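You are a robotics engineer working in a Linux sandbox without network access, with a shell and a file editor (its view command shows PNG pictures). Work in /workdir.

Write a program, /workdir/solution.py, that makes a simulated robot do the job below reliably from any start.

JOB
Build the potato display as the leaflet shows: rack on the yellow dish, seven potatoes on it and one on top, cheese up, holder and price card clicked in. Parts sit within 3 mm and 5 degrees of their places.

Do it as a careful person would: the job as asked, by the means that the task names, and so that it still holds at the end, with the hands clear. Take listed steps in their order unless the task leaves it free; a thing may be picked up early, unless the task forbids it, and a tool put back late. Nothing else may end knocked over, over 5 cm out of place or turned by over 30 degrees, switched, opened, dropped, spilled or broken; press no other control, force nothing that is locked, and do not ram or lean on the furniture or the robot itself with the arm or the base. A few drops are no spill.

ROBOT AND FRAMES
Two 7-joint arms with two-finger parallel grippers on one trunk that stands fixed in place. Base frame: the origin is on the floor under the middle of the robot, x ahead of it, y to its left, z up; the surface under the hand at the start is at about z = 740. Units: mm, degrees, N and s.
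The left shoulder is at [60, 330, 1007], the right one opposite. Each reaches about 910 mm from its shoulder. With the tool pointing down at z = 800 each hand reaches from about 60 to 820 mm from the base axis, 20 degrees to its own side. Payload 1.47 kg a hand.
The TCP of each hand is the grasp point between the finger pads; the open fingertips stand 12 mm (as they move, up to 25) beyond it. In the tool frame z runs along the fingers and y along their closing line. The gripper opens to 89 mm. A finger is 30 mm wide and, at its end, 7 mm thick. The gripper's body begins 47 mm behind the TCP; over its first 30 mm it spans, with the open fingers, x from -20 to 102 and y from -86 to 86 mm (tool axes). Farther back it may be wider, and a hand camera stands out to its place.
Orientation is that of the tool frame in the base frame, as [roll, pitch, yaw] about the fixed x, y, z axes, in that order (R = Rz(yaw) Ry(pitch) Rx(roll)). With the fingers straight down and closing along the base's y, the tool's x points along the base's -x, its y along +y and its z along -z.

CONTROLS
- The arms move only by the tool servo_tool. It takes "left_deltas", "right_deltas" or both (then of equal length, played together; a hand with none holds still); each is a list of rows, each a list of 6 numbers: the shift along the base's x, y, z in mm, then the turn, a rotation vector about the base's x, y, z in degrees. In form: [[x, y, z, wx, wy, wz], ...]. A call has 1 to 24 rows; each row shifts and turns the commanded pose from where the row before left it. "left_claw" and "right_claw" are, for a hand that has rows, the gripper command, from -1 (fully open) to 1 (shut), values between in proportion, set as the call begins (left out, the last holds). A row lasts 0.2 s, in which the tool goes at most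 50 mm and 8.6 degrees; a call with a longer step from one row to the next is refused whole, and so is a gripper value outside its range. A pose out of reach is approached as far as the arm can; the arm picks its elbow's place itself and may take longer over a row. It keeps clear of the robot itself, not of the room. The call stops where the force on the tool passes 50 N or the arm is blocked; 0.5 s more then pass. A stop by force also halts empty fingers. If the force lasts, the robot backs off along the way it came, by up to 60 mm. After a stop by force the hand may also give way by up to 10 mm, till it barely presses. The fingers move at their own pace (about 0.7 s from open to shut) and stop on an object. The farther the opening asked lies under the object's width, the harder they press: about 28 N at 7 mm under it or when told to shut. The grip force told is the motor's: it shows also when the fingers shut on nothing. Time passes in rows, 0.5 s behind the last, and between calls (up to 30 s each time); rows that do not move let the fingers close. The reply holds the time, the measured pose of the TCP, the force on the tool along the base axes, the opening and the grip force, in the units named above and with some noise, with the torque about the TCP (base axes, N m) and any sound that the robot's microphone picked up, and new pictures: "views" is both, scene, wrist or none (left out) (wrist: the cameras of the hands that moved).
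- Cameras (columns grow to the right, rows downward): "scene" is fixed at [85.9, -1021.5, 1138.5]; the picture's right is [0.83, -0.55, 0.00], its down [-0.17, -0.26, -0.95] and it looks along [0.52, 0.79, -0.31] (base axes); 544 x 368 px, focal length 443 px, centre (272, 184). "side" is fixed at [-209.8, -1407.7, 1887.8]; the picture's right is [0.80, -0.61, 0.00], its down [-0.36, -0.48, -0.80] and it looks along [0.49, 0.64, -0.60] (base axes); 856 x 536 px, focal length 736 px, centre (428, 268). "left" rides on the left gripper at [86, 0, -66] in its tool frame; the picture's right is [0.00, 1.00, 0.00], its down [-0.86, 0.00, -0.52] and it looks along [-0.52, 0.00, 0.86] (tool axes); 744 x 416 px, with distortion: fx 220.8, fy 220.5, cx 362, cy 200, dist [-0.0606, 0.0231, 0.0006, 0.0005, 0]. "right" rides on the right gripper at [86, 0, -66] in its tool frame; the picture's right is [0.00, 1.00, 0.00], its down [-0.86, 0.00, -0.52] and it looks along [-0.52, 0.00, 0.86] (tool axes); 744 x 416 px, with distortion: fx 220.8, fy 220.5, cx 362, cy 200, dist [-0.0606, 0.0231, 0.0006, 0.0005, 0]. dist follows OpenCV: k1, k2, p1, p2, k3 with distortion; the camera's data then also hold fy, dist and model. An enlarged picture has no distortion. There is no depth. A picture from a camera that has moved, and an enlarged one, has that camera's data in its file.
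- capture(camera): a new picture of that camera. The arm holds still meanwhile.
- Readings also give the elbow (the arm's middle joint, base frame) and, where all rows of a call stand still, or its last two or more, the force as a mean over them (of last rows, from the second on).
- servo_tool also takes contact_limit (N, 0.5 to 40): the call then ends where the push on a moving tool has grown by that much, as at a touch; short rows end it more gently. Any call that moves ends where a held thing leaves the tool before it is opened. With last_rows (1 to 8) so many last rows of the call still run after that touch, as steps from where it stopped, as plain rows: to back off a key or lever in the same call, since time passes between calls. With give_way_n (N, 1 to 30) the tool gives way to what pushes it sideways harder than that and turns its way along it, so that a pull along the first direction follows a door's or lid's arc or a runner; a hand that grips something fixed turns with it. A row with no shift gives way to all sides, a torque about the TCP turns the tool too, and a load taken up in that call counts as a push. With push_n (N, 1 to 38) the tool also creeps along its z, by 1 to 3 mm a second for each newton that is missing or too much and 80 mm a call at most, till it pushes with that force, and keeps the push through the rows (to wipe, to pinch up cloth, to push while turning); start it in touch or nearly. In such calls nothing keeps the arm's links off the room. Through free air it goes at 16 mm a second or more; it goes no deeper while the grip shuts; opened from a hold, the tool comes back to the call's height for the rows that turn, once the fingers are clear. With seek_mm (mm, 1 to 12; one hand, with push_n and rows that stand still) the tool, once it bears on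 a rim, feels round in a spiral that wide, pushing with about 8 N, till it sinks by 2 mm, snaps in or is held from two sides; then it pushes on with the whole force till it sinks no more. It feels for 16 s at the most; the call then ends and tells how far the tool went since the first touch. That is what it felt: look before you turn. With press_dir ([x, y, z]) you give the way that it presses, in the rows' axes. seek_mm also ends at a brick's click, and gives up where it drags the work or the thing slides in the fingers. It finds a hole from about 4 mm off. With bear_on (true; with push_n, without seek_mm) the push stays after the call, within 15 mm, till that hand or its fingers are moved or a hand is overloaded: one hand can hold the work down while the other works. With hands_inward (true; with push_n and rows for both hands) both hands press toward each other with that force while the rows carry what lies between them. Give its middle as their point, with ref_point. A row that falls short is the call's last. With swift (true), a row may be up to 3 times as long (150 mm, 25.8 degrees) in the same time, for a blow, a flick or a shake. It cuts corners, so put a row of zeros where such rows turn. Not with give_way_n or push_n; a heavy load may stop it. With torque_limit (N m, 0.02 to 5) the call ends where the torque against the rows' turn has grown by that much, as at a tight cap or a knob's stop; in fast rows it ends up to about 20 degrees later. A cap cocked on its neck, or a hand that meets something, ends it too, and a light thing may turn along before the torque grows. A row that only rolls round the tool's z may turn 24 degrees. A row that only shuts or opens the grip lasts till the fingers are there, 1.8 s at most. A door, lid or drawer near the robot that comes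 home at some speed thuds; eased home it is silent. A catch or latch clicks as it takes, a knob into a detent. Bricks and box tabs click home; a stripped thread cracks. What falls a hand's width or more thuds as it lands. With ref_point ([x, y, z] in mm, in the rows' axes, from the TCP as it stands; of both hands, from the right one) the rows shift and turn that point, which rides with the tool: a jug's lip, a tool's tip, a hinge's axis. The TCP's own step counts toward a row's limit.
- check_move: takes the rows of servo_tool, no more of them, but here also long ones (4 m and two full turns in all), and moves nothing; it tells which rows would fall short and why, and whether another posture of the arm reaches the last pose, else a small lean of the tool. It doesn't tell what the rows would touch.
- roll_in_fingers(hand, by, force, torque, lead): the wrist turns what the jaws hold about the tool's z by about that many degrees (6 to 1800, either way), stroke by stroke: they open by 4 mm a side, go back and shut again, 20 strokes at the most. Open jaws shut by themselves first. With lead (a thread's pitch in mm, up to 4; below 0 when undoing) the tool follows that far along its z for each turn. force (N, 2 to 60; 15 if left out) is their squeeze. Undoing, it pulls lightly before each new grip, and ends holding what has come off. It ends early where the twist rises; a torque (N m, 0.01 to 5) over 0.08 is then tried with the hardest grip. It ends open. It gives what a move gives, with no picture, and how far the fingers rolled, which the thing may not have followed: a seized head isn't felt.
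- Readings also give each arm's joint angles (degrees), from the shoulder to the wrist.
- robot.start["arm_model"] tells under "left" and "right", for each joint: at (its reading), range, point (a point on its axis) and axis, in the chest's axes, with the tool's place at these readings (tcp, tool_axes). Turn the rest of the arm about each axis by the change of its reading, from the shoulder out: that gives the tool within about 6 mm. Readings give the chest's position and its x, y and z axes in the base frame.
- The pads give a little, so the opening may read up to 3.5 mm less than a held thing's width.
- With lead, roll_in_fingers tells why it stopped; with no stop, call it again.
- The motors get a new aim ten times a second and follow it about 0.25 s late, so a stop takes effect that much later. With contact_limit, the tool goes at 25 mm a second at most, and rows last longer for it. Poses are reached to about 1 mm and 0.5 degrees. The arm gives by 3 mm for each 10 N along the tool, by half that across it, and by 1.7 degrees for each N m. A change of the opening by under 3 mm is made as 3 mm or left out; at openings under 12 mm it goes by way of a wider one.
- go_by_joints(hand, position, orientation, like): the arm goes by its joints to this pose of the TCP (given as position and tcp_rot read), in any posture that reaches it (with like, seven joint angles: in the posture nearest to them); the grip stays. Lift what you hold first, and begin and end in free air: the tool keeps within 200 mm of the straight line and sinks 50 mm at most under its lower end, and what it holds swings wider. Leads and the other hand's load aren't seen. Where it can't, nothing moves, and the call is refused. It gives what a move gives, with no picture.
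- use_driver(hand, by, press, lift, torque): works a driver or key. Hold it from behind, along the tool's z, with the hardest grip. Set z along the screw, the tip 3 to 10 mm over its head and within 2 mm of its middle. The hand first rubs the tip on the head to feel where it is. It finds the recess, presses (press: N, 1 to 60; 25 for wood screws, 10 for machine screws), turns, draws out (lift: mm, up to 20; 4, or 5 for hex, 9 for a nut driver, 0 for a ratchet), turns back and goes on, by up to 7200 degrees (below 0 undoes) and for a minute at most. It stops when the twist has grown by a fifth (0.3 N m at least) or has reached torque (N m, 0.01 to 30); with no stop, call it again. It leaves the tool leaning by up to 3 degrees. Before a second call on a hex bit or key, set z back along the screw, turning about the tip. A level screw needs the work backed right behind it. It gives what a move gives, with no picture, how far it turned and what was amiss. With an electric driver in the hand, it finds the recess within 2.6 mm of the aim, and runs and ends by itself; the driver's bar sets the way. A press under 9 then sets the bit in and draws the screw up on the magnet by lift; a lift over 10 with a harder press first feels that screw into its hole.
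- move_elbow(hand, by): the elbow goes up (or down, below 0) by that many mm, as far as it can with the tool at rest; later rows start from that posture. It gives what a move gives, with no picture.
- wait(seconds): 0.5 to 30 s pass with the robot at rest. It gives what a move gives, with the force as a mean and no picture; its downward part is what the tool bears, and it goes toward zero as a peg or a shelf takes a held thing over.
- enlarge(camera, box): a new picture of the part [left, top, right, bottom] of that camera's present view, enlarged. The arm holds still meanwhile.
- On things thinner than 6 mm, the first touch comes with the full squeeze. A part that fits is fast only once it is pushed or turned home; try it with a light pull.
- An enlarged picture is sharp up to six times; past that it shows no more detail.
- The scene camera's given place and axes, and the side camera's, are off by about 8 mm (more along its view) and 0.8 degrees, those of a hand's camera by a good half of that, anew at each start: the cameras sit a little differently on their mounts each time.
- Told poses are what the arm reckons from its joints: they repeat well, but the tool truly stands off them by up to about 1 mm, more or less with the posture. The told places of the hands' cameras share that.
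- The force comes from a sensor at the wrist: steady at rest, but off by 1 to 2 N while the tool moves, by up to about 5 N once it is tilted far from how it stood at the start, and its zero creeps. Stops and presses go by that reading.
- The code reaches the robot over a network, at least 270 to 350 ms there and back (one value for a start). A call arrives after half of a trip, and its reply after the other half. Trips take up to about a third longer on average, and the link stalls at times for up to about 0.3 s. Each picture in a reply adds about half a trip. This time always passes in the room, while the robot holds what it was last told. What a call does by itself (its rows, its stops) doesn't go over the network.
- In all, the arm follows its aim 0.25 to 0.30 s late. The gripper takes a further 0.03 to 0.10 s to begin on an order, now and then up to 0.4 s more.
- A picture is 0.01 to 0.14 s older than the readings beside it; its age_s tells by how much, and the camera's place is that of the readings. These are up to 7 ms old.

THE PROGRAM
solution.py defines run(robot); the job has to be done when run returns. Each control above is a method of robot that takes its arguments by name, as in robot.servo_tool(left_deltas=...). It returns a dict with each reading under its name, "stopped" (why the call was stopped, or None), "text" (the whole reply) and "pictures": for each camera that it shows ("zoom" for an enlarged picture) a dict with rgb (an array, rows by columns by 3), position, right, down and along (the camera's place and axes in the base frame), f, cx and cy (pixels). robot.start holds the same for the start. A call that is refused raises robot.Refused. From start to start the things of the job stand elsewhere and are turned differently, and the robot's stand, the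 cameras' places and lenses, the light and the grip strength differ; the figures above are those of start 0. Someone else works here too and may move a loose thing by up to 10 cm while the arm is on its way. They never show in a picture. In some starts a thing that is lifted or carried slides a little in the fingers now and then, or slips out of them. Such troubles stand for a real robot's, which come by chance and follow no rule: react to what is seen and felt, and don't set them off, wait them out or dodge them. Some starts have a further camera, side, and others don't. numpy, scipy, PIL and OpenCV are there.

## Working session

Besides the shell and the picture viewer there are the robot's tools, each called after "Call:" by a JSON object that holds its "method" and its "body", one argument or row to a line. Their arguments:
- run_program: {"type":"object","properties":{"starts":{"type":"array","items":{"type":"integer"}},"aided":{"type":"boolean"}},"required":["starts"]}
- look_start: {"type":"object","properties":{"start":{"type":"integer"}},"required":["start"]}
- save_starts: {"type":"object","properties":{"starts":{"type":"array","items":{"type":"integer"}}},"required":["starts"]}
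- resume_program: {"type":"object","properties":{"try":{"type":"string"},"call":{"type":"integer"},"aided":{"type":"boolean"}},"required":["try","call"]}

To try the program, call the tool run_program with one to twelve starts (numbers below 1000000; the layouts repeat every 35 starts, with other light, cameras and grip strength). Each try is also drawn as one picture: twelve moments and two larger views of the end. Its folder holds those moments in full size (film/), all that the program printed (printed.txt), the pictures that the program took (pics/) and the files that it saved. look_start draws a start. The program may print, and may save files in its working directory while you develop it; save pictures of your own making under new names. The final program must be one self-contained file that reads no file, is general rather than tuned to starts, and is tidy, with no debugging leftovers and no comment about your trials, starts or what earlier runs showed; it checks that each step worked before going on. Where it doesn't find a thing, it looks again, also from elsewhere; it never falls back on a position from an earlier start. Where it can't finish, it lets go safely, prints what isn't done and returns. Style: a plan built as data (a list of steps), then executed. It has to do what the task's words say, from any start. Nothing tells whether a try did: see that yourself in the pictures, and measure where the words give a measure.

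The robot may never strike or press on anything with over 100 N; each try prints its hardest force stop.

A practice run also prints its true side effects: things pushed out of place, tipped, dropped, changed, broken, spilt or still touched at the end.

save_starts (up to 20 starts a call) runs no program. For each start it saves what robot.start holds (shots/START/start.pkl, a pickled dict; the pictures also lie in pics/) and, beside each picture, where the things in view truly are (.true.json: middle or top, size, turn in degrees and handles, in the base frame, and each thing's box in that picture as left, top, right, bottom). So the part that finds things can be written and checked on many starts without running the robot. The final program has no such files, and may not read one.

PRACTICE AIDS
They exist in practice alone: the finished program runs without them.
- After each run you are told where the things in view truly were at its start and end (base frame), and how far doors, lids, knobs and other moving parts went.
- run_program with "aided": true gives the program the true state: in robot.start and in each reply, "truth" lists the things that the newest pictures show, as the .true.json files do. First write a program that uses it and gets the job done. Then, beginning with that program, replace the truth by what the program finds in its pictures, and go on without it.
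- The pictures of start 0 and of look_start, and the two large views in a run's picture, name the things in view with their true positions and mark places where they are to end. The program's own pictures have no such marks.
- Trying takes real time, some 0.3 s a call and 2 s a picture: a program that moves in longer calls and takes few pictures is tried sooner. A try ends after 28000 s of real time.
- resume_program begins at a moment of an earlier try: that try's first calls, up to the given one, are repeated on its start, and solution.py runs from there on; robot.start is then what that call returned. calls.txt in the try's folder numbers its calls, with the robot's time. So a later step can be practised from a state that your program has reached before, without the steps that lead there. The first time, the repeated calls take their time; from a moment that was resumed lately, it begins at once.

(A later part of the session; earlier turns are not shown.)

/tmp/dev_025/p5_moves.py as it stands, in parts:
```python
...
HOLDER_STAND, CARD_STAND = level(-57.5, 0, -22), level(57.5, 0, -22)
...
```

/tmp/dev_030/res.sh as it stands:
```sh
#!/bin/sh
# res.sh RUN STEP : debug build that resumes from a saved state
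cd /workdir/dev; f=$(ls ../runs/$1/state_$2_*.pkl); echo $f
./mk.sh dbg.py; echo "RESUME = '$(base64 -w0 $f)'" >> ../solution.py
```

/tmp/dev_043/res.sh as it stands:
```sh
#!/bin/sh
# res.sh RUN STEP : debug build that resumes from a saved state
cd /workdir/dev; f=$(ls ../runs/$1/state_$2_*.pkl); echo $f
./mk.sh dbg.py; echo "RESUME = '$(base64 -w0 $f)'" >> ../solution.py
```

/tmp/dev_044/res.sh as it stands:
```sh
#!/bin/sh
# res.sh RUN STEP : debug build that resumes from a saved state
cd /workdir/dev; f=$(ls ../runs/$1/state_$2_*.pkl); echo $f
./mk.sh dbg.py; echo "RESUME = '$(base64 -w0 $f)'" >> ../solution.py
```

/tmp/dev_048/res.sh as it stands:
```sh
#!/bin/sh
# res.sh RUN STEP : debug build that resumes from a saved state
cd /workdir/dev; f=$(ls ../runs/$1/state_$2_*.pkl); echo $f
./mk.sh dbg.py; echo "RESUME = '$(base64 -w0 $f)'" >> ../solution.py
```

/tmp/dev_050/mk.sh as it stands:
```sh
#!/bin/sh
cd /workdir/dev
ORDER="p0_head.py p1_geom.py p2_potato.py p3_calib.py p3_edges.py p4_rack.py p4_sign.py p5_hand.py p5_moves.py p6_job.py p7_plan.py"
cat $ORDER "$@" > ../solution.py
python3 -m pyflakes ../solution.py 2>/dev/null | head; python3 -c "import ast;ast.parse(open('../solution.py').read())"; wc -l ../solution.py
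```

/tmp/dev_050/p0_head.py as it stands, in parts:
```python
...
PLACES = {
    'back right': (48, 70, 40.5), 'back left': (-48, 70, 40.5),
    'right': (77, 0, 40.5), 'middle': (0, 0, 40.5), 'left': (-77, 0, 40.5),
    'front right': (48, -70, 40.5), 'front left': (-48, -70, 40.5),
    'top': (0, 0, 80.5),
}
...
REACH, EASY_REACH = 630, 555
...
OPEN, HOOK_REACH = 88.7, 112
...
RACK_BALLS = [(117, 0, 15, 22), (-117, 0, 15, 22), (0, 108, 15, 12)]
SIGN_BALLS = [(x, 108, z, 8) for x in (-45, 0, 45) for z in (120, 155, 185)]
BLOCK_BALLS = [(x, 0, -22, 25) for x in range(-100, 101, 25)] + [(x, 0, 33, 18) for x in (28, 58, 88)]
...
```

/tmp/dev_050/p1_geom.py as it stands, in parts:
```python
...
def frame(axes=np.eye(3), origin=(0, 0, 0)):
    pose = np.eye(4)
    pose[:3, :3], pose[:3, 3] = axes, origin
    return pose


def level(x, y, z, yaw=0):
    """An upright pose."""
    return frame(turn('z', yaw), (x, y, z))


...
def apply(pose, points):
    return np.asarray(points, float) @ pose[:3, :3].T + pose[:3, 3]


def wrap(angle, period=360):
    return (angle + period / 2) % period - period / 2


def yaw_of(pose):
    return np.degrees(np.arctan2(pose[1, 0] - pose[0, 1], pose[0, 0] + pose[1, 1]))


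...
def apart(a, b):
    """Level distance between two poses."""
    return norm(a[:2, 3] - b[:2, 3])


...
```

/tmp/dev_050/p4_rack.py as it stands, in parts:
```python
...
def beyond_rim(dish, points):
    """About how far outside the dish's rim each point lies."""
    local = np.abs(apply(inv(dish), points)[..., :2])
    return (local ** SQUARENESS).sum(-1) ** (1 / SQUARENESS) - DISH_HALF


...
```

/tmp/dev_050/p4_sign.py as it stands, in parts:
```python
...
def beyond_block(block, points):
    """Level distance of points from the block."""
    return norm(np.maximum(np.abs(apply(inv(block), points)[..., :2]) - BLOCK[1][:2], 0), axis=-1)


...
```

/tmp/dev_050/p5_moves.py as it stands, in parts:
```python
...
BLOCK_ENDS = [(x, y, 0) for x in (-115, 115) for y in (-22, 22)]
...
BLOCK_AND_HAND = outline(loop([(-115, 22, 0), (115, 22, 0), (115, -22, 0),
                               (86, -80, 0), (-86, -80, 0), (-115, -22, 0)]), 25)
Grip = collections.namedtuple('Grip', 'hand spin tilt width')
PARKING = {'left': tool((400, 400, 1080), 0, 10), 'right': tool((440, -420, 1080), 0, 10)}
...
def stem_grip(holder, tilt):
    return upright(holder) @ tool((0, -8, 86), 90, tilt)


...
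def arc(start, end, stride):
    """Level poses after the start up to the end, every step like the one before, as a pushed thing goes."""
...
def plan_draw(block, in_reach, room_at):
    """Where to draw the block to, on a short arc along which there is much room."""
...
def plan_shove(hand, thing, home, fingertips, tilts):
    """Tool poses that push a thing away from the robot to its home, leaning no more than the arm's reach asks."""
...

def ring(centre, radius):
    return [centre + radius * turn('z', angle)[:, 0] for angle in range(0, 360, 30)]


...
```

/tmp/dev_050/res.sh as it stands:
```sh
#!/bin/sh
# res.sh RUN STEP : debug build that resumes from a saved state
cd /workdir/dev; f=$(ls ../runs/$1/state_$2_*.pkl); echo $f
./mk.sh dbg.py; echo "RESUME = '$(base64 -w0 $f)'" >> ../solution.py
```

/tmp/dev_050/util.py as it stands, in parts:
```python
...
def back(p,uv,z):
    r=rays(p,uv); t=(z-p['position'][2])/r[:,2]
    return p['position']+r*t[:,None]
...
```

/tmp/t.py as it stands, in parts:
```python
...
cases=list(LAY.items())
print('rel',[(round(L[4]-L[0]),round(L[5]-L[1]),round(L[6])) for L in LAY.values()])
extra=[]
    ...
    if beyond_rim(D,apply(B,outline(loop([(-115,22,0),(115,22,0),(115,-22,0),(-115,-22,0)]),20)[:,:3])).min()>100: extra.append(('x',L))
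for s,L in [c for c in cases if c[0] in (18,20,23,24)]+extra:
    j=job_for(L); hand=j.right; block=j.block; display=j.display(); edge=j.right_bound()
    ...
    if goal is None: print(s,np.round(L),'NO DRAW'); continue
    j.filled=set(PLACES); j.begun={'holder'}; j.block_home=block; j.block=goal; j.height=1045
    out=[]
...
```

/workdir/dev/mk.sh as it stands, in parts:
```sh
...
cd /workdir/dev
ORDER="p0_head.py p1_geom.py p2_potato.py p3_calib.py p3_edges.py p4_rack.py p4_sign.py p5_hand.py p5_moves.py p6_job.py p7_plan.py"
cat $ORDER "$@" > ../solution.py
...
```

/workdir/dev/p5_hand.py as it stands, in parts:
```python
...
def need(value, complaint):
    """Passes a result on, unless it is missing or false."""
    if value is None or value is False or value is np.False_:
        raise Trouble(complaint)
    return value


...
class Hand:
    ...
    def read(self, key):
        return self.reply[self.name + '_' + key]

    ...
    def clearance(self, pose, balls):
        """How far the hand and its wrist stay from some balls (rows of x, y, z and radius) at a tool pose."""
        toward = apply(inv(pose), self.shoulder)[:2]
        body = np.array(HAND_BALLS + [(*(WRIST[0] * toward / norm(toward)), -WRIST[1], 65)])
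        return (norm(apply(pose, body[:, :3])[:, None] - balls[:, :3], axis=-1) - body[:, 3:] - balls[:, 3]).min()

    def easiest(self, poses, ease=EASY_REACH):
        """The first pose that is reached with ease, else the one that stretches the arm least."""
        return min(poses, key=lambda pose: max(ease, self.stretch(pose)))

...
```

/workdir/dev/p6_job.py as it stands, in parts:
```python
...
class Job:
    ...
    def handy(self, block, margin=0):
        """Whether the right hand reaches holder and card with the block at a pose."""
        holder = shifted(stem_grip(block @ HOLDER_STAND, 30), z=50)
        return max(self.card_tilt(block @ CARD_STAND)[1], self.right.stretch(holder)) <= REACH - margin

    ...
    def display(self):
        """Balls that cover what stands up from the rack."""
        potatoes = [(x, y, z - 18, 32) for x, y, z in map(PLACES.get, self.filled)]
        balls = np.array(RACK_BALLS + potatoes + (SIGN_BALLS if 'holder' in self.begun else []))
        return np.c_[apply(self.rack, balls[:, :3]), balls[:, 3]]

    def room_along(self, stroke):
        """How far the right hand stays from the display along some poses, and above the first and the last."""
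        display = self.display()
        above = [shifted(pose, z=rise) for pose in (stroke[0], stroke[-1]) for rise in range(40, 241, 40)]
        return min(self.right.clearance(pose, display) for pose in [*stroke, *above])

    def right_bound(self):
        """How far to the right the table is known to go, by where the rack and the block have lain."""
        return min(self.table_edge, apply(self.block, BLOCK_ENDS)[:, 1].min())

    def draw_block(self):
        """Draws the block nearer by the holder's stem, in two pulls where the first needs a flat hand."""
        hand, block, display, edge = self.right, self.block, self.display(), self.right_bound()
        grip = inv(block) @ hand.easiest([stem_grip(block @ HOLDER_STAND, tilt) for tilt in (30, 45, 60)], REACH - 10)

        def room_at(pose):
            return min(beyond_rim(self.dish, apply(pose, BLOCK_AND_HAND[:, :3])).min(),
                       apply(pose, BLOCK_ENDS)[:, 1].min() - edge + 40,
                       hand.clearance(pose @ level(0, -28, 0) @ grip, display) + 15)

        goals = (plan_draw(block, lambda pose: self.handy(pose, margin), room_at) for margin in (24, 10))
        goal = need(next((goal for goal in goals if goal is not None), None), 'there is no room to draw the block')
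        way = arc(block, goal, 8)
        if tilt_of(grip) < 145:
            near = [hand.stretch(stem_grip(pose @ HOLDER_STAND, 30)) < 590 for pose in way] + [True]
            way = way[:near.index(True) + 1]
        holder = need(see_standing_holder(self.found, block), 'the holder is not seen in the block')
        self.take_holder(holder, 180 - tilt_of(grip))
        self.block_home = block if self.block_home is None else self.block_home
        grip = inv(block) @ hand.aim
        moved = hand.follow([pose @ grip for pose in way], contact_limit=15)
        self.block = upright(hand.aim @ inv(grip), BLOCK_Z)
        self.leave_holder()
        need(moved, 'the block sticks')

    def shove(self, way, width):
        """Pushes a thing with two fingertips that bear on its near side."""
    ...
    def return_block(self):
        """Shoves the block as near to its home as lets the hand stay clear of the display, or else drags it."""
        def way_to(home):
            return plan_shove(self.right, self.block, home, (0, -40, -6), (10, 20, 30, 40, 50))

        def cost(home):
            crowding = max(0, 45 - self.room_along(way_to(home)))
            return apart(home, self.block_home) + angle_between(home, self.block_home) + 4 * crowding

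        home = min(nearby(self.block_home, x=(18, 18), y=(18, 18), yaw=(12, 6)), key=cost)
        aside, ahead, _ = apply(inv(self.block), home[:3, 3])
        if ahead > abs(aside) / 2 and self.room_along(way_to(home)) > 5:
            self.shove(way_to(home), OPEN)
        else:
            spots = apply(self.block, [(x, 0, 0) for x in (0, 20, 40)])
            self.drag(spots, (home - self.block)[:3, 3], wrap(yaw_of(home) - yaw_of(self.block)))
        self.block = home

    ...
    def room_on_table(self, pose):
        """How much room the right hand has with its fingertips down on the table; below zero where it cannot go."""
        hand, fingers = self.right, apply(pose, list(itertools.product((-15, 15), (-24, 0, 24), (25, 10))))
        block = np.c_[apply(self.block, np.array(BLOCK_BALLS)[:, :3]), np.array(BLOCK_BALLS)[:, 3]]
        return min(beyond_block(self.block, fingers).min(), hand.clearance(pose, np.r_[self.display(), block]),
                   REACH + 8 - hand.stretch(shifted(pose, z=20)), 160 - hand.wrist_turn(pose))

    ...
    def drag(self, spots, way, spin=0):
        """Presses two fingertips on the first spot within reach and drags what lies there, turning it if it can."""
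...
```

```bash
cd /workdir/dev; cat > /tmp/e.py <<'EOF'
def sub(f,a,b):
    s=open(f).read()
    assert s.count(a)==1,(f,a,s.count(a))
    open(f,'w').write(s.replace(a,b))
sub('p1_geom.py','''def wrap(angle''','''def placed(pose, balls):
    """Balls (rows of x, y, z and radius) that are given in a pose's axes, in the base frame."""
    balls = np.array(balls, float)
    return np.c_[apply(pose, balls[:, :3]), balls[:, 3]]


def wrap(angle''')
f='p6_job.py'
sub(f,'''        balls = np.array(RACK_BALLS + potatoes + (SIGN_BALLS if 'holder' in self.begun else []))
        return np.c_[apply(self.rack, balls[:, :3]), balls[:, 3]]
''','''        return placed(self.rack, RACK_BALLS + potatoes + (SIGN_BALLS if 'holder' in self.begun else []))
''')
sub(f,'''        block = np.c_[apply(self.block, np.array(BLOCK_BALLS)[:, :3]), np.array(BLOCK_BALLS)[:, 3]]
        return min(beyond_block(self.block, fingers).min(), hand.clearance(pose, np.r_[self.display(), block]),
''','''        balls = np.r_[self.display(), placed(self.block, BLOCK_BALLS)]
        return min(beyond_block(self.block, fingers).min(), hand.clearance(pose, balls),
''')
sub(f,'''    def draw_block(self):
        """Draws the block nearer by the holder's stem, in two pulls where the first needs a flat hand."""
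        hand, block, display, edge = self.right, self.block, self.display(), self.right_bound()
        grip = inv(block) @ hand.easiest([stem_grip(block @ HOLDER_STAND, tilt) for tilt in (30, 45, 60)], REACH - 10)

        def room_at(pose):
            return min(beyond_rim(self.dish, apply(pose, BLOCK_AND_HAND[:, :3])).min(),
                       apply(pose, BLOCK_ENDS)[:, 1].min() - edge + 40,
                       hand.clearance(pose @ level(0, -28, 0) @ grip, display) + 15)

        goals = (plan_draw(block, lambda pose: self.handy(pose, margin), room_at) for margin in (24, 10))
        goal = need(next((goal for goal in goals if goal is not None), None), 'there is no room to draw the block')
        way = arc(block, goal, 8)
''','''    def block_goal(self, grip):
        """Where to draw the block to; if it can be, to where the sign will leave room for shoving it back."""
        hand, display, edge, sign = self.right, self.display(), self.right_bound(), placed(self.rack, SIGN_BALLS)

        def room_at(pose):
            return min(beyond_rim(self.dish, apply(pose, BLOCK_AND_HAND[:, :3])).min(),
                       apply(pose, BLOCK_ENDS)[:, 1].min() - edge + 40,
                       hand.clearance(pose @ level(0, -28, 0) @ grip, display) + 15)

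        def serves(pose, margin, room):
            return self.handy(pose, margin) and hand.clearance(shove_on_block(hand, pose, pose)[0], sign) > room

        goals = (plan_draw(self.block, lambda pose: serves(pose, margin, room), room_at)
                 for margin, room in ((24, 20), (24, -np.inf), (10, -np.inf)))
        return need(next((goal for goal in goals if goal is not None), None), 'there is no room to draw the block')

    def draw_block(self):
        """Draws the block nearer by the holder's stem, in two pulls where the first needs a flat hand."""
        hand, block = self.right, self.block
        grip = inv(block) @ hand.easiest([stem_grip(block @ HOLDER_STAND, tilt) for tilt in (30, 45, 60)], REACH - 10)
        way = arc(block, self.block_goal(grip), 8)
''')
sub(f,'''        def way_to(home):
            return plan_shove(self.right, self.block, home, (0, -40, -6), (10, 20, 30, 40, 50))

        def cost(home):
            crowding = max(0, 45 - self.room_along(way_to(home)))
''','''        def cost(home):
            crowding = max(0, 45 - self.room_along(shove_on_block(self.right, self.block, home)))
''')
sub(f,'''        if ahead > abs(aside) / 2 and self.room_along(way_to(home)) > 5:
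            self.shove(way_to(home), OPEN)
''','''        way = shove_on_block(self.right, self.block, home)
        if ahead > abs(aside) / 2 and self.room_along(way) > 5:
            self.shove(way, OPEN)
''')
sub('p5_moves.py','''def ring(centre''','''def shove_on_block(hand, block, home):
    return plan_shove(hand, block, home, (0, -40, -6), (10, 20, 30, 40, 50))


def ring(centre''')
EOF
python3 /tmp/e.py; python3 - <<'EOF'
s=open('/tmp/t.py').read()
a=s.index("    def room_at"); b=s.index("    j.filled=set(PLACES)")
s=s[:a]+"    t0=time.time(); goal=j.block_goal(grip); t0=time.time()-t0\n"+s[b:]
s=s.replace("print('rel'","0 and print('rel'").replace("[c for c in cases if c[0] in (18,20,23,24)]","cases").replace("*out)","*out,'dist %.0f %.0fs'%(apart(goal,block),t0))")
open('/tmp/t.py','w').write(s)
EOF
./py /tmp/t.py | cut -c1-150
```

```text
0 [ 575 -186  -93 -529  802 -514  -55] -> (660.1 -540.4 768.0 yaw -107.5 shove room 119 left 0 0 dist 145 1s
1 [ 597 -164  -87 -495  842 -413  -66] -> (727.0 -446.1 768.0 yaw -108.0 shove room 70 left 0 0 dist 120 1s
2 [ 684 -232  -93 -555  846 -544 -102] -> (773.3 -511.0 768.0 yaw -130.0 shove room 64 left 0 0 dist 79 1s
3 [ 627 -176  -91 -517  860 -467 -104] -> (805.0 -443.9 768.0 yaw -125.0 shove room 79 left 0 0 dist 60 1s
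4 [ 589 -199  -87 -528  834 -408  -89] -> (762.0 -416.6 768.0 yaw -113.5 shove room 43 left 0 0 dist 73 1s
5 [ 607 -158  -85 -483  826 -472  -65] -> (699.7 -480.8 768.0 yaw -110.5 shove room 86 left 0 0 dist 127 1s
6 [ 555 -167   70 -481  866 -440  -85] -> (769.8 -421.1 768.0 yaw -120.0 shove room 53 left 0 0 dist 98 1s
7 [ 626 -149  -88 -444  870 -368 -123] -> (810.0 -351.2 768.0 yaw -120.0 shove room 45 left 18 6 dist 63 0s
8 [ 598 -212  -90 -542  784 -554  -98] -> (717.4 -533.6 768.0 yaw -119.0 shove room 102 left 0 0 dist 70 1s
9 [ 635 -116  -91 -452  767 -474  -68] -> (665.9 -455.4 768.0 yaw -103.0 shove room 102 left 0 0 dist 103 1s
10 [ 636 -175  -92 -522  832 -454 -109] -> (795.6 -437.6 768.0 yaw -123.0 shove room 66 left 0 0 dist 40 1s
11 [ 579 -114  -85 -452  850 -434  -63] -> (723.6 -447.2 768.0 yaw -108.5 shove room 118 left 0 0 dist 127 1s
12 [ 469 -177    8 -517  764 -382  -78] -> (713.9 -386.3 768.0 yaw -95.5 shove room 94 left 0 0 dist 50 1s
13 [ 631 -143   88 -437  792 -420  -95] -> (740.2 -425.7 768.0 yaw -110.0 shove room 64 left 0 0 dist 52 1s
14 [ 618 -187   -6 -505  896 -439  -68] -> (749.4 -476.1 768.0 yaw -120.5 shove room 80 left 0 0 dist 151 1s
15 [ 623 -203  -88 -522  898 -441 -116] -> (810.4 -393.7 768.0 yaw -121.0 shove room 33 left 18 0 dist 100 1s
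16 [ 529 -212  167 -542  843 -438  -68] -> (725.8 -444.1 768.0 yaw -110.0 shove room 62 left 0 0 dist 117 1s
17 [ 595 -209    4 -515  868 -349  -54] -> (647.6 -497.7 768.0 yaw -93.0 shove room 58 left 0 0 dist 266 1s
18 [ 597 -293  177 -632  826 -511 -104] -> (771.0 -487.9 768.0 yaw -125.0 shove room 25 left 0 0 dist 60 0s
19 [ 608 -155  -92 -489  720 -459  -89] -> (690.5 -458.0 768.0 yaw -98.0 shove room 73 left 0 0 dist 30 1s
20 [ 615 -128  -92 -424  878 -313 -112] -> (808.7 -297.9 768.0 yaw -115.5 shove room 20 left 0 0 dist 71 0s
21 [ 617 -270  -90 -569  866 -472  -61] -> (594.0 -567.5 768.0 yaw -104.5 shove room 65 left 0 0 dist 289 1s
22 [ 615 -180    6 -516  800 -468 -103] -> (752.4 -452.3 768.0 yaw -118.0 shove room 62 left 0 0 dist 50 1s
23 [ 481 -173  -91 -500  868 -340  -96] -> (809.3 -330.1 768.0 yaw -117.0 shove room 21 left 0 0 dist 60 1s
24 [ 522 -179   93 -485  902 -285 -121] -> (803.3 -236.9 768.0 yaw -110.0 drag tilt 50 facing 37 room 25 turn 11 dist 110 2s
25 [ 590 -182  -89 -488  849 -465  -83] -> (751.7 -450.0 768.0 yaw -118.0 shove room 71 left 0 0 dist 98 1s
26 [ 656  -67  -80 -411  906 -370  -63] -> (770.1 -380.1 768.0 yaw -112.0 shove room 106 left 0 0 dist 136 1s
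27 [ 593 -155 -173 -452  889 -332  -64] -> (656.4 -467.9 768.0 yaw -90.0 shove room 66 left 0 0 dist 269 1s
28 [ 590 -205  -96 -541  872 -378  -66] -> (645.4 -501.8 768.0 yaw -91.0 shove room 71 left 0 0 dist 259 1s
29 [ 680 -113  -89 -442  898 -353  -70] -> (762.0 -395.3 768.0 yaw -112.0 shove room 72 left 0 0 dist 143 1s
x [ 585 -143  -89 -500  903 -282 -125] -> (805.5 -231.8 768.0 yaw -108.3 drag tilt 50 facing 38 room 10 turn 16 dist 110 1s
x [ 527 -192  -99 -500  814 -300  -80] -> (754.0 -301.1 768.0 yaw -100.7 drag tilt 20 facing 32 room 12 turn 21 dist 60 1s
x [ 587 -199  -80 -500  908 -298  -79] -> (807.1 -318.2 768.0 yaw -114.5 drag tilt 50 facing 31 room 29 turn 35 dist 103 1s
x [ 601 -198  -97 -500  879 -317 -103] -> (812.8 -295.6 768.0 yaw -113.8 drag tilt 35 facing 33 room 14 turn 11 dist 70 1s
x [ 562 -118  -81 -500  839 -311 -102] -> (801.0 -300.3 768.0 yaw -112.5 shove room 59 left 0 0 dist 40 1s
x [ 583 -206  -92 -500  898 -353  -81] -> (786.5 -373.0 768.0 yaw -114.4 shove room 21 left 0 0 dist 113 1s
x [ 486 -127  -84 -500  826 -275 -121] -> (806.9 -268.6 768.0 yaw -113.9 shove room 20 left 0 12 dist 20 1s
x [ 534 -236  -91 -500  888 -352 -121] -> (809.2 -308.2 768.0 yaw -116.9 drag tilt 50 facing 32 room 19 turn 4 dist 90 2s
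x [ 547 -228  -98 -500  864 -344  -78] -> (735.0 -382.9 768.0 yaw -104.0 shove room 7 left 0 6 dist 135 1s
x [ 508 -109  -93 -500  812 -305  -60] -> (720.9 -347.7 768.0 yaw -95.1 shove room 91 left 0 0 dist 100 1s
x [ 549 -142  -86 -500  903 -366  -74] -> (785.4 -359.6 768.0 yaw -116.0 shove room 72 left 0 0 dist 117 1s
x [ 498 -104  -82 -500  890 -322 -109] -> (798.7 -283.0 768.0 yaw -118.7 shove room 44 left 0 0 dist 100 1s
x handy [ 478. -143.  -88. -500.  803. -294. -124.]
x [ 535 -191  -81 -500  862 -349 -108] -> (781.2 -336.8 768.0 yaw -112.1 shove room 20 left 0 0 dist 82 1s
x [ 547 -114  -99 -500  890 -330  -67] -> (773.4 -338.0 768.0 yaw -108.9 shove room 67 left 0 0 dist 117 1s
x [ 472 -202  -98 -500  872 -347  -76] -> (724.0 -371.6 768.0 yaw -98.3 shove room 21 left 0 0 dist 150 1s
x [ 637 -178  -93 -500  909 -342 -112] -> (826.6 -331.5 768.0 yaw -116.2 drag tilt 35 facing -0 room 29 turn 4 dist 84 1s
x [ 545 -114  -89 -500  864 -357  -88] -> (785.1 -344.7 768.0 yaw -112.2 shove room 85 left 0 0 dist 79 1s
x [ 504 -198  -99 -500  880 -369  -97] -> (737.2 -371.3 768.0 yaw -104.3 shove room 20 left 0 6 dist 143 1s
x [ 484 -249  -83 -500  870 -320 -114] -> (805.6 -292.4 768.0 yaw -113.6 drag tilt 50 facing 33 room 12 turn 0 dist 70 2s
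x [ 488 -167  -96 -500  889 -321  -56] -> (746.1 -345.8 768.0 yaw -108.3 shove room 22 left 0 0 dist 145 1s
x [ 505 -106  -84 -500  853 -282  -83] -> (783.6 -278.4 768.0 yaw -107.3 shove room 48 left 0 0 dist 69 1s
x [ 594 -114  -99 -500  892 -334 -102] -> (806.6 -306.1 768.0 yaw -115.7 shove room 37 left 0 0 dist 90 1s
x handy [ 539. -193.  -89. -500.  812. -331. -125.]
x [ 551 -166  -98 -500  903 -298  -67] -> (768.3 -346.5 768.0 yaw -109.3 shove room 31 left 0 0 dist 143 1s
x [ 571 -130  -80 -500  839 -359  -98] -> (790.1 -347.8 768.0 yaw -112.6 shove room 68 left 0 0 dist 50 1s
x [ 506 -122  -89 -500  853 -272 -119] -> (739.2 -262.6 768.0 yaw -102.5 shove room 22 left 18 12 dist 114 1s
x [ 602 -208  -96 -500  874 -336 -102] -> (813.6 -329.2 768.0 yaw -116.9 drag tilt 35 facing 0 room 15 turn 15 dist 61 1s
x [ 496 -210  -86 -500  899 -339 -108] -> (732.3 -345.3 768.0 yaw -100.3 shove room 14 left 18 12 dist 167 1s
x [ 514 -140  -87 -500  880 -370 -100] -> (813.4 -348.7 768.0 yaw -117.8 shove room 58 left 0 0 dist 70 1s
x [ 629 -139  -86 -500  900 -281 -112] -> (823.4 -258.1 768.0 yaw -112.5 drag tilt 35 facing 5 room 19 turn 0 dist 80 1s
x [ 488 -259  -94 -500  909 -348  -67] -> (709.6 -418.7 768.0 yaw -98.4 shove room 23 left 0 6 dist 211 1s
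x [ 503 -166  -81 -500  879 -262  -85] -> (738.6 -287.1 768.0 yaw -98.8 shove room 22 left 0 6 dist 142 1s
x [ 598 -138  -98 -500  869 -330  -82] -> (790.3 -316.5 768.0 yaw -110.0 shove room 28 left 0 0 dist 80 1s
x [ 602 -166  -85 -500  857 -324 -105] -> (806.7 -317.7 768.0 yaw -114.9 shove room 14 left 0 0 dist 51 0s
x [ 514 -149  -86 -500  822 -263  -78] -> (752.6 -286.0 768.0 yaw -102.5 shove room 21 left 0 0 dist 73 1s
x [ 571 -125  -90 -500  852 -349 -114] -> (807.1 -327.8 768.0 yaw -116.6 shove room 51 left 0 0 dist 50 1s
x [ 508 -158  -84 -500  867 -357 -117] -> (813.2 -330.0 768.0 yaw -116.8 shove room 32 left 0 0 dist 60 1s
x handy [ 566. -130.  -96. -500.  808. -314. -112.]
x [ 483 -136  -84 -500  844 -345 -106] -> (806.1 -331.5 768.0 yaw -115.6 shove room 62 left 0 0 dist 40 1s
```

```bash
cd /workdir/dev; ./res.sh 051_start24 23; python3 /tmp/lint.py | head -3
```

```text
../runs/051_start24/state_23_call763.pkl
2345 ../solution.py
once: ['carried', '__getattr__', 'tumbles', '_cp']
unused in _restored {'k'}
long >130: 14  >120: 34 11299
```

Call:
{"method": "resume_program", "body": {
  "try": "runs/051_start24",
  "call": 763,
  "aided": true
}}

```text
start 24: the program ran to its end; ended at 1243 s after 51 calls; force stops 0; side effects: none; picture: runs/052_start24/film.png
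truly, at the start (base frame, mm): square yellow dish middle [522.0, -179.0, 776.0], turned 93.0 degrees; potato rack middle [651.0, -485.0, 765.0], turned -15.0 degrees; cheese potato middle [533.0, 113.0, 764.0], turned 177.0 degrees; cheese potato middle [543.0, 199.0, 764.0], turned 170.0 degrees; cheese potato middle [549.0, 281.0, 764.0], turned -5.0 degrees; cheese potato middle [631.0, 103.0, 764.0], turned 174.0 degrees; cheese potato middle [638.0, 186.0, 764.0], turned -10.0 degrees; cheese potato middle [649.0, 274.0, 764.0], turned 179.0 degrees; cheese potato middle [726.0, 90.0, 764.0], turned -2.0 degrees; cheese potato middle [738.0, 178.0, 764.0], turned 172.0 degrees; card holder middle [931.0, -235.0, 811.0], turned -121.0 degrees; cheese potato price card middle [873.0, -335.0, 781.0], turned -121.0 degrees; dark baking tray middle [639.0, 187.0, 746.0], turned -96.0 degrees; uncapped kale pouch middle [607.0, 450.0, 806.0], turned -87.0 degrees; uncapped kale pouch middle [677.0, 450.0, 806.0], turned -92.0 degrees
truly, at the end (base frame, mm): square yellow dish middle [522.0, -179.0, 776.0], turned 93.0 degrees; potato rack middle [522.0, -179.0, 820.0], turned -86.0 degrees; cheese potato middle [593.0, -221.0, 835.0], turned -86.0 degrees; cheese potato middle [587.0, -126.0, 835.0], turned -87.0 degrees; cheese potato middle [516.0, -101.0, 835.0], turned -87.0 degrees; cheese potato middle [525.0, -254.0, 835.0], turned -87.0 degrees; cheese potato middle [521.0, -178.0, 835.0], turned -86.0 degrees; cheese potato middle [448.0, -134.0, 835.0], turned -86.0 degrees; cheese potato middle [454.0, -231.0, 835.0], turned -87.0 degrees; cheese potato middle [521.0, -178.0, 874.0], turned -86.0 degrees; card holder middle [631.0, -172.0, 881.0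], turned -86.0 degrees; cheese potato price card middle [631.0, -172.0, 969.0], turned -86.0 degrees; uncapped kale pouch middle [607.0, 450.0, 806.0], turned -87.0 degrees; uncapped carrot pouch middle [607.0, 570.0, 806.0], turned -93.0 degrees; uncapped kale pouch middle [677.0, 450.0, 806.0], turned -92.0 degrees; uncapped carrot pouch middle [677.0, 570.0, 806.0], turned -88.0 degrees
truly, parts that move: pizza box inner wall turns from 90 (shut) to 0 (open) degrees: 0 at the start, 0 to 0 on the way, 0 at the end; pizza box wall top turns from 90 (shut) to 0 (open) degrees: -0 at the start, -0 to -0 on the way, -0 at the end; pizza box left front ear turns from 90 (shut) to 0 (open) degrees: -0 at the start, -0 to -0 on the way, -0 at the end; pizza box front wall turns from 90 (shut) to 0 (open) degrees: -0 at the start, -0 to -0 on the way, -0 at the end
The potato display is built.
```

```bash
cd /workdir/runs/052_start24; cut -c1-220 log.txt; cut -c1-190 trace.txt | grep -v " l " | head -48
```

```text
    001_findblock_rz see_block (805.3 -243.6 768.0 yaw -105.1 tilt 0.0) 0.90 T(806 -242 754 yaw -105 tilt 0)
ACT block back in its place #6 1156s R [-50, 7, 65, 112, -22, 38, 27] [135, -344, 1295]
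    002_findblock_rz see_block (892.9 -283.5 768.0 yaw -96.8 tilt 0.0) 0.84 T(893 -283 754 yaw -97 tilt 0)
ACT block back in its place #18 1184s R [-29, 29, 48, 86, -36, 47, 28] [229, -380, 1247]
    003_findblock_rz see_block (899.3 -306.9 768.0 yaw -95.8 tilt 0.0) 0.78 T(899 -307 754 yaw -96 tilt 0)
ACT block back in its place #30 1208s R [-32, 30, 49, 86, -36, 47, 26] [230, -390, 1244]
    004_findblock_rz see_block (901.3 -307.7 768.0 yaw -101.3 tilt 0.0) 0.74 T(901 -308 754 yaw -101 tilt 0)
DONE block back in its place #42 1230s
DONE dish back in its place #42 1230s
ACT hands clear #42 1230s R [-32, 30, 49, 86, -36, 47, 25] [230, -390, 1244]
DONE hands clear #51 1243s
real 30 s
3 1150 findblock r 1 [628.7, -222.4, 1044.2] [-179.8, -54.6, 93.6] F [-0.2, 0.4, -0.5] w 88.9 [-56, 43, 69, 88, 16, 72, -93] None
4 1154 findblock r 15 [646.6, -210.9, 1044.0] [-179.7, -30.1, -0.1] F [-0.3, -0.1, 0.8] w 88.9 [-50, 7, 65, 111, -22, 38, 27] None
5 1156 findblock r 1 [646.5, -210.7, 1044.0] [-179.8, -30.1, 0.1] F [-0.5, -0.1, 0.7] w 88.9 [-50, 7, 65, 112, -22, 38, 27] None
7 1159 drag r 8 [796.5, -248.8, 1044.3] [-179.6, -49.8, 36.6] F [-0.8, 0.7, 0.4] w 19.6 [-47, 51, 70, 86, -32, 28, -21] None
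8 1162 drag r 9 [796.8, -249.1, 820.2] [-179.7, -49.9, 36.6] F [-0.5, 0.2, 0.6] w 19.6 [-40, 67, 52, 91, -41, 6, -23] None
9 1165 drag r 12 [796.2, -249.1, 796.0] [-179.7, -49.8, 36.6] F [-0.7, 0.1, 1.3] w 19.6 [-39, 70, 50, 90, -42, 4, -24] stopped in row 11 (right hand): the force on the tool change
10 1170 drag r 22 [896.3, -291.8, 795.8] [-179.9, -50.5, 36.7] F [-3.0, 0.2, 8.3] w 19.6 [-26, 88, 62, 47, -34, 27, -44] None
11 1172 drag r 3 [876.8, -304.3, 807.7] [-180.0, -50.1, 36.7] F [-0.4, 0.0, 0.7] w 19.6 [-33, 83, 60, 60, -35, 23, -40] None
12 1173 drag r 1 [877.0, -304.4, 807.8] [-180.0, -50.1, 36.6] F [-0.4, 0.1, 0.5] w 19.6 [-33, 83, 60, 60, -35, 23, -41] None
13 1174 drag r 1 [877.0, -304.3, 807.9] [-180.0, -50.1, 36.7] F [-0.5, 0.0, 0.5] w 19.6 [-33, 83, 60, 60, -35, 23, -41] None
14 1175 drag r 1 [877.8, -306.5, 814.8] [179.9, -50.5, 36.8] F [-0.5, 0.3, 0.5] w 19.6 [-33, 82, 61, 60, -35, 23, -41] None
15 1179 drag r 16 [877.4, -305.8, 1044.5] [-180.0, -50.5, 36.8] F [-0.2, 0.1, 0.1] w 19.6 [-31, 64, 66, 51, -30, 44, -34] None
16 1182 findblock r 8 [746.7, -245.7, 1045.4] [-180.0, -30.1, 0.1] F [-0.4, 0.1, 0.2] w 19.6 [-29, 28, 48, 86, -36, 47, 28] None
17 1184 findblock r 1 [747.2, -246.8, 1044.8] [-180.0, -30.1, 0.1] F [-0.4, 0.0, 0.3] w 19.6 [-29, 29, 48, 86, -36, 47, 28] None
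19 1187 drag r 4 [882.7, -283.9, 1044.3] [180.0, -49.8, 3.2] F [-0.6, 0.5, 0.4] w 19.6 [-19, 49, 37, 64, -47, 28, 24] None
20 1190 drag r 9 [883.4, -285.4, 822.4] [180.0, -49.9, 3.1] F [-0.8, 0.6, 0.7] w 19.6 [-12, 65, 18, 64, -64, 6, 47] None
21 1193 drag r 12 [883.2, -284.9, 795.6] [-179.9, -49.9, 3.1] F [-0.4, 0.5, 1.7] w 19.6 [-10, 68, 15, 61, -65, 4, 49] stopped in row 11 (right hand): the force on the tool change
22 1196 drag r 7 [901.8, -309.7, 795.6] [-180.0, -50.7, 3.1] F [0.1, 1.0, 7.2] w 19.6 [-14, 74, 22, 54, -61, 6, 38] None
23 1198 drag r 2 [876.4, -310.0, 805.4] [179.8, -50.0, 3.3] F [-0.5, 0.6, 0.9] w 19.6 [-13, 66, 15, 65, -64, 2, 48] None
24 1199 drag r 1 [876.4, -310.4, 805.3] [179.8, -50.0, 3.3] F [-0.5, 0.3, 0.8] w 19.6 [-13, 66, 15, 65, -64, 2, 48] None
25 1200 drag r 1 [876.4, -310.4, 805.3] [179.8, -50.0, 3.3] F [-0.5, 0.2, 1.3] w 19.6 [-13, 66, 15, 65, -64, 2, 48] None
26 1201 drag r 1 [878.4, -311.5, 814.5] [-179.9, -50.4, 3.0] F [-0.7, 0.5, 0.9] w 19.6 [-13, 65, 16, 65, -64, 2, 47] None
27 1205 drag r 16 [878.4, -311.6, 1044.9] [-179.6, -50.8, 2.9] F [-0.5, 0.4, 0.5] w 19.6 [-24, 48, 40, 67, -48, 25, 23] None
28 1207 findblock r 4 [753.5, -271.7, 1045.0] [-179.9, -30.5, -0.1] F [0.0, 0.1, 0.8] w 19.6 [-32, 30, 49, 86, -36, 46, 26] None
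29 1208 findblock r 1 [753.7, -271.2, 1044.9] [-179.8, -30.3, -0.1] F [-0.3, 0.4, 0.5] w 19.6 [-32, 30, 49, 86, -36, 47, 26] None
31 1210 drag r 4 [889.3, -307.7, 1045.3] [180.0, -49.9, 1.6] F [-0.6, 0.7, 0.4] w 19.6 [-20, 50, 38, 61, -47, 29, 24] None
32 1213 drag r 9 [889.4, -307.1, 821.1] [-180.0, -50.1, 1.5] F [-0.5, 0.5, 0.7] w 19.6 [-14, 67, 20, 62, -64, 7, 46] None
33 1216 drag r 12 [889.4, -307.3, 795.6] [-180.0, -50.1, 1.5] F [-0.8, 0.4, 1.7] w 19.6 [-12, 70, 17, 59, -65, 5, 48] stopped in row 11 (right hand): the force on the tool change
34 1218 drag r 3 [900.5, -309.5, 795.5] [-179.8, -50.4, 1.4] F [-3.2, 1.0, 7.1] w 19.6 [-13, 73, 20, 54, -62, 7, 42] None
35 1219 drag r 3 [877.3, -310.8, 808.5] [179.9, -50.1, 1.6] F [-0.3, 0.6, 0.8] w 19.6 [-12, 65, 14, 65, -66, 3, 52] None
36 1220 drag r 1 [877.2, -310.9, 808.9] [180.0, -50.1, 1.5] F [-0.4, 0.4, 0.9] w 19.6 [-12, 65, 14, 65, -66, 3, 52] None
37 1222 drag r 1 [877.2, -310.9, 808.9] [180.0, -50.1, 1.5] F [-0.5, 0.3, 1.1] w 19.6 [-12, 65, 14, 65, -66, 3, 52] None
38 1223 drag r 1 [876.5, -311.0, 813.9] [-179.8, -50.3, 1.7] F [-0.8, -0.3, 0.4] w 19.6 [-12, 64, 14, 66, -66, 2, 51] None
39 1227 drag r 16 [877.4, -309.8, 1045.6] [-179.8, -50.4, 1.7] F [-0.5, 0.2, 0.7] w 19.6 [-23, 48, 39, 67, -49, 26, 26] None
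40 1228 findblock r 4 [753.0, -271.7, 1045.3] [-179.9, -30.3, 0.2] F [-0.4, 0.4, 0.6] w 19.6 [-32, 30, 49, 86, -36, 46, 25] None
41 1230 findblock r 1 [753.2, -271.4, 1045.2] [-179.8, -30.2, 0.2] F [-0.5, 0.2, 0.7] w 19.6 [-32, 30, 49, 86, -36, 47, 25] None
47 1236 recover r 1 [753.2, -271.4, 1045.2] [-179.8, -30.2, 0.2] F [-0.4, 0.4, 0.7] w 19.6 [-32, 30, 49, 86, -36, 47, 25] None
48 1237 recover r 1 [753.2, -271.4, 1045.2] [-179.8, -30.2, 0.2] F [-0.4, 0.3, 0.7] w 19.6 [-32, 30, 49, 86, -36, 47, 25] None
49 1238 recover r 1 [753.2, -271.4, 1045.2] [-179.8, -30.2, 0.2] F [-0.6, 0.1, 0.7] w 19.6 [-32, 30, 49, 86, -36, 47, 25] None
50 1240 recover r 2 [752.9, -271.2, 1045.0] [-180.0, -29.8, 0.2] F [-0.4, 0.1, 0.3] w 88.9 [-32, 30, 49, 85, -36, 47, 25] None
51 1243 clearhands r 9 [441.0, -418.9, 1080.7] [179.9, -9.9, 0.2] F [0.1, 0.3, 0.5] w 88.9 [-59, -32, 34, 124, 22, 75, -33] None
```

```bash
cd /workdir/dev; cat > /tmp/e.py <<'EOF'
def sub(f,a,b):
    s=open(f).read()
    assert s.count(a)==1,(f,a,s.count(a))
    open(f,'w').write(s.replace(a,b))
f='p6_job.py'
sub(f,'''            spots = apply(self.block, [(x, 0, 0) for x in (0, 20, 40)])
            self.drag(spots, (home - self.block)[:3, 3], wrap(yaw_of(home) - yaw_of(self.block)))
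''','''            spin = wrap(yaw_of(self.block_home) - yaw_of(self.block))
            levers = sorted(range(-60, 61, 10), key=lambda x: abs(spin - DRAG_TURN * x * ahead) + abs(x) / 50)
            self.drag(apply(self.block, [(x, 0, 0) for x in levers]), (home - self.block)[:3, 3], spin)
''')
sub('p5_moves.py','''Grip = collections''','''DRAG_TURN = 0.004  # degrees that the block turns, for each millimetre of lever and of way
Grip = collections''')
EOF
python3 /tmp/e.py; ./mk.sh; python3 /tmp/lint.py | head; awk 'length>124 {print FILENAME":"FNR": "$0}' p[0-9]*.py; ./mk.sh dbg.py
```

```text
2118 ../solution.py
once: ['run']
long >130: 0  >120: 17 124
no docstring: ['__init__', 'project', '__init__', '__init__', 'card_sits']
2347 ../solution.py
```

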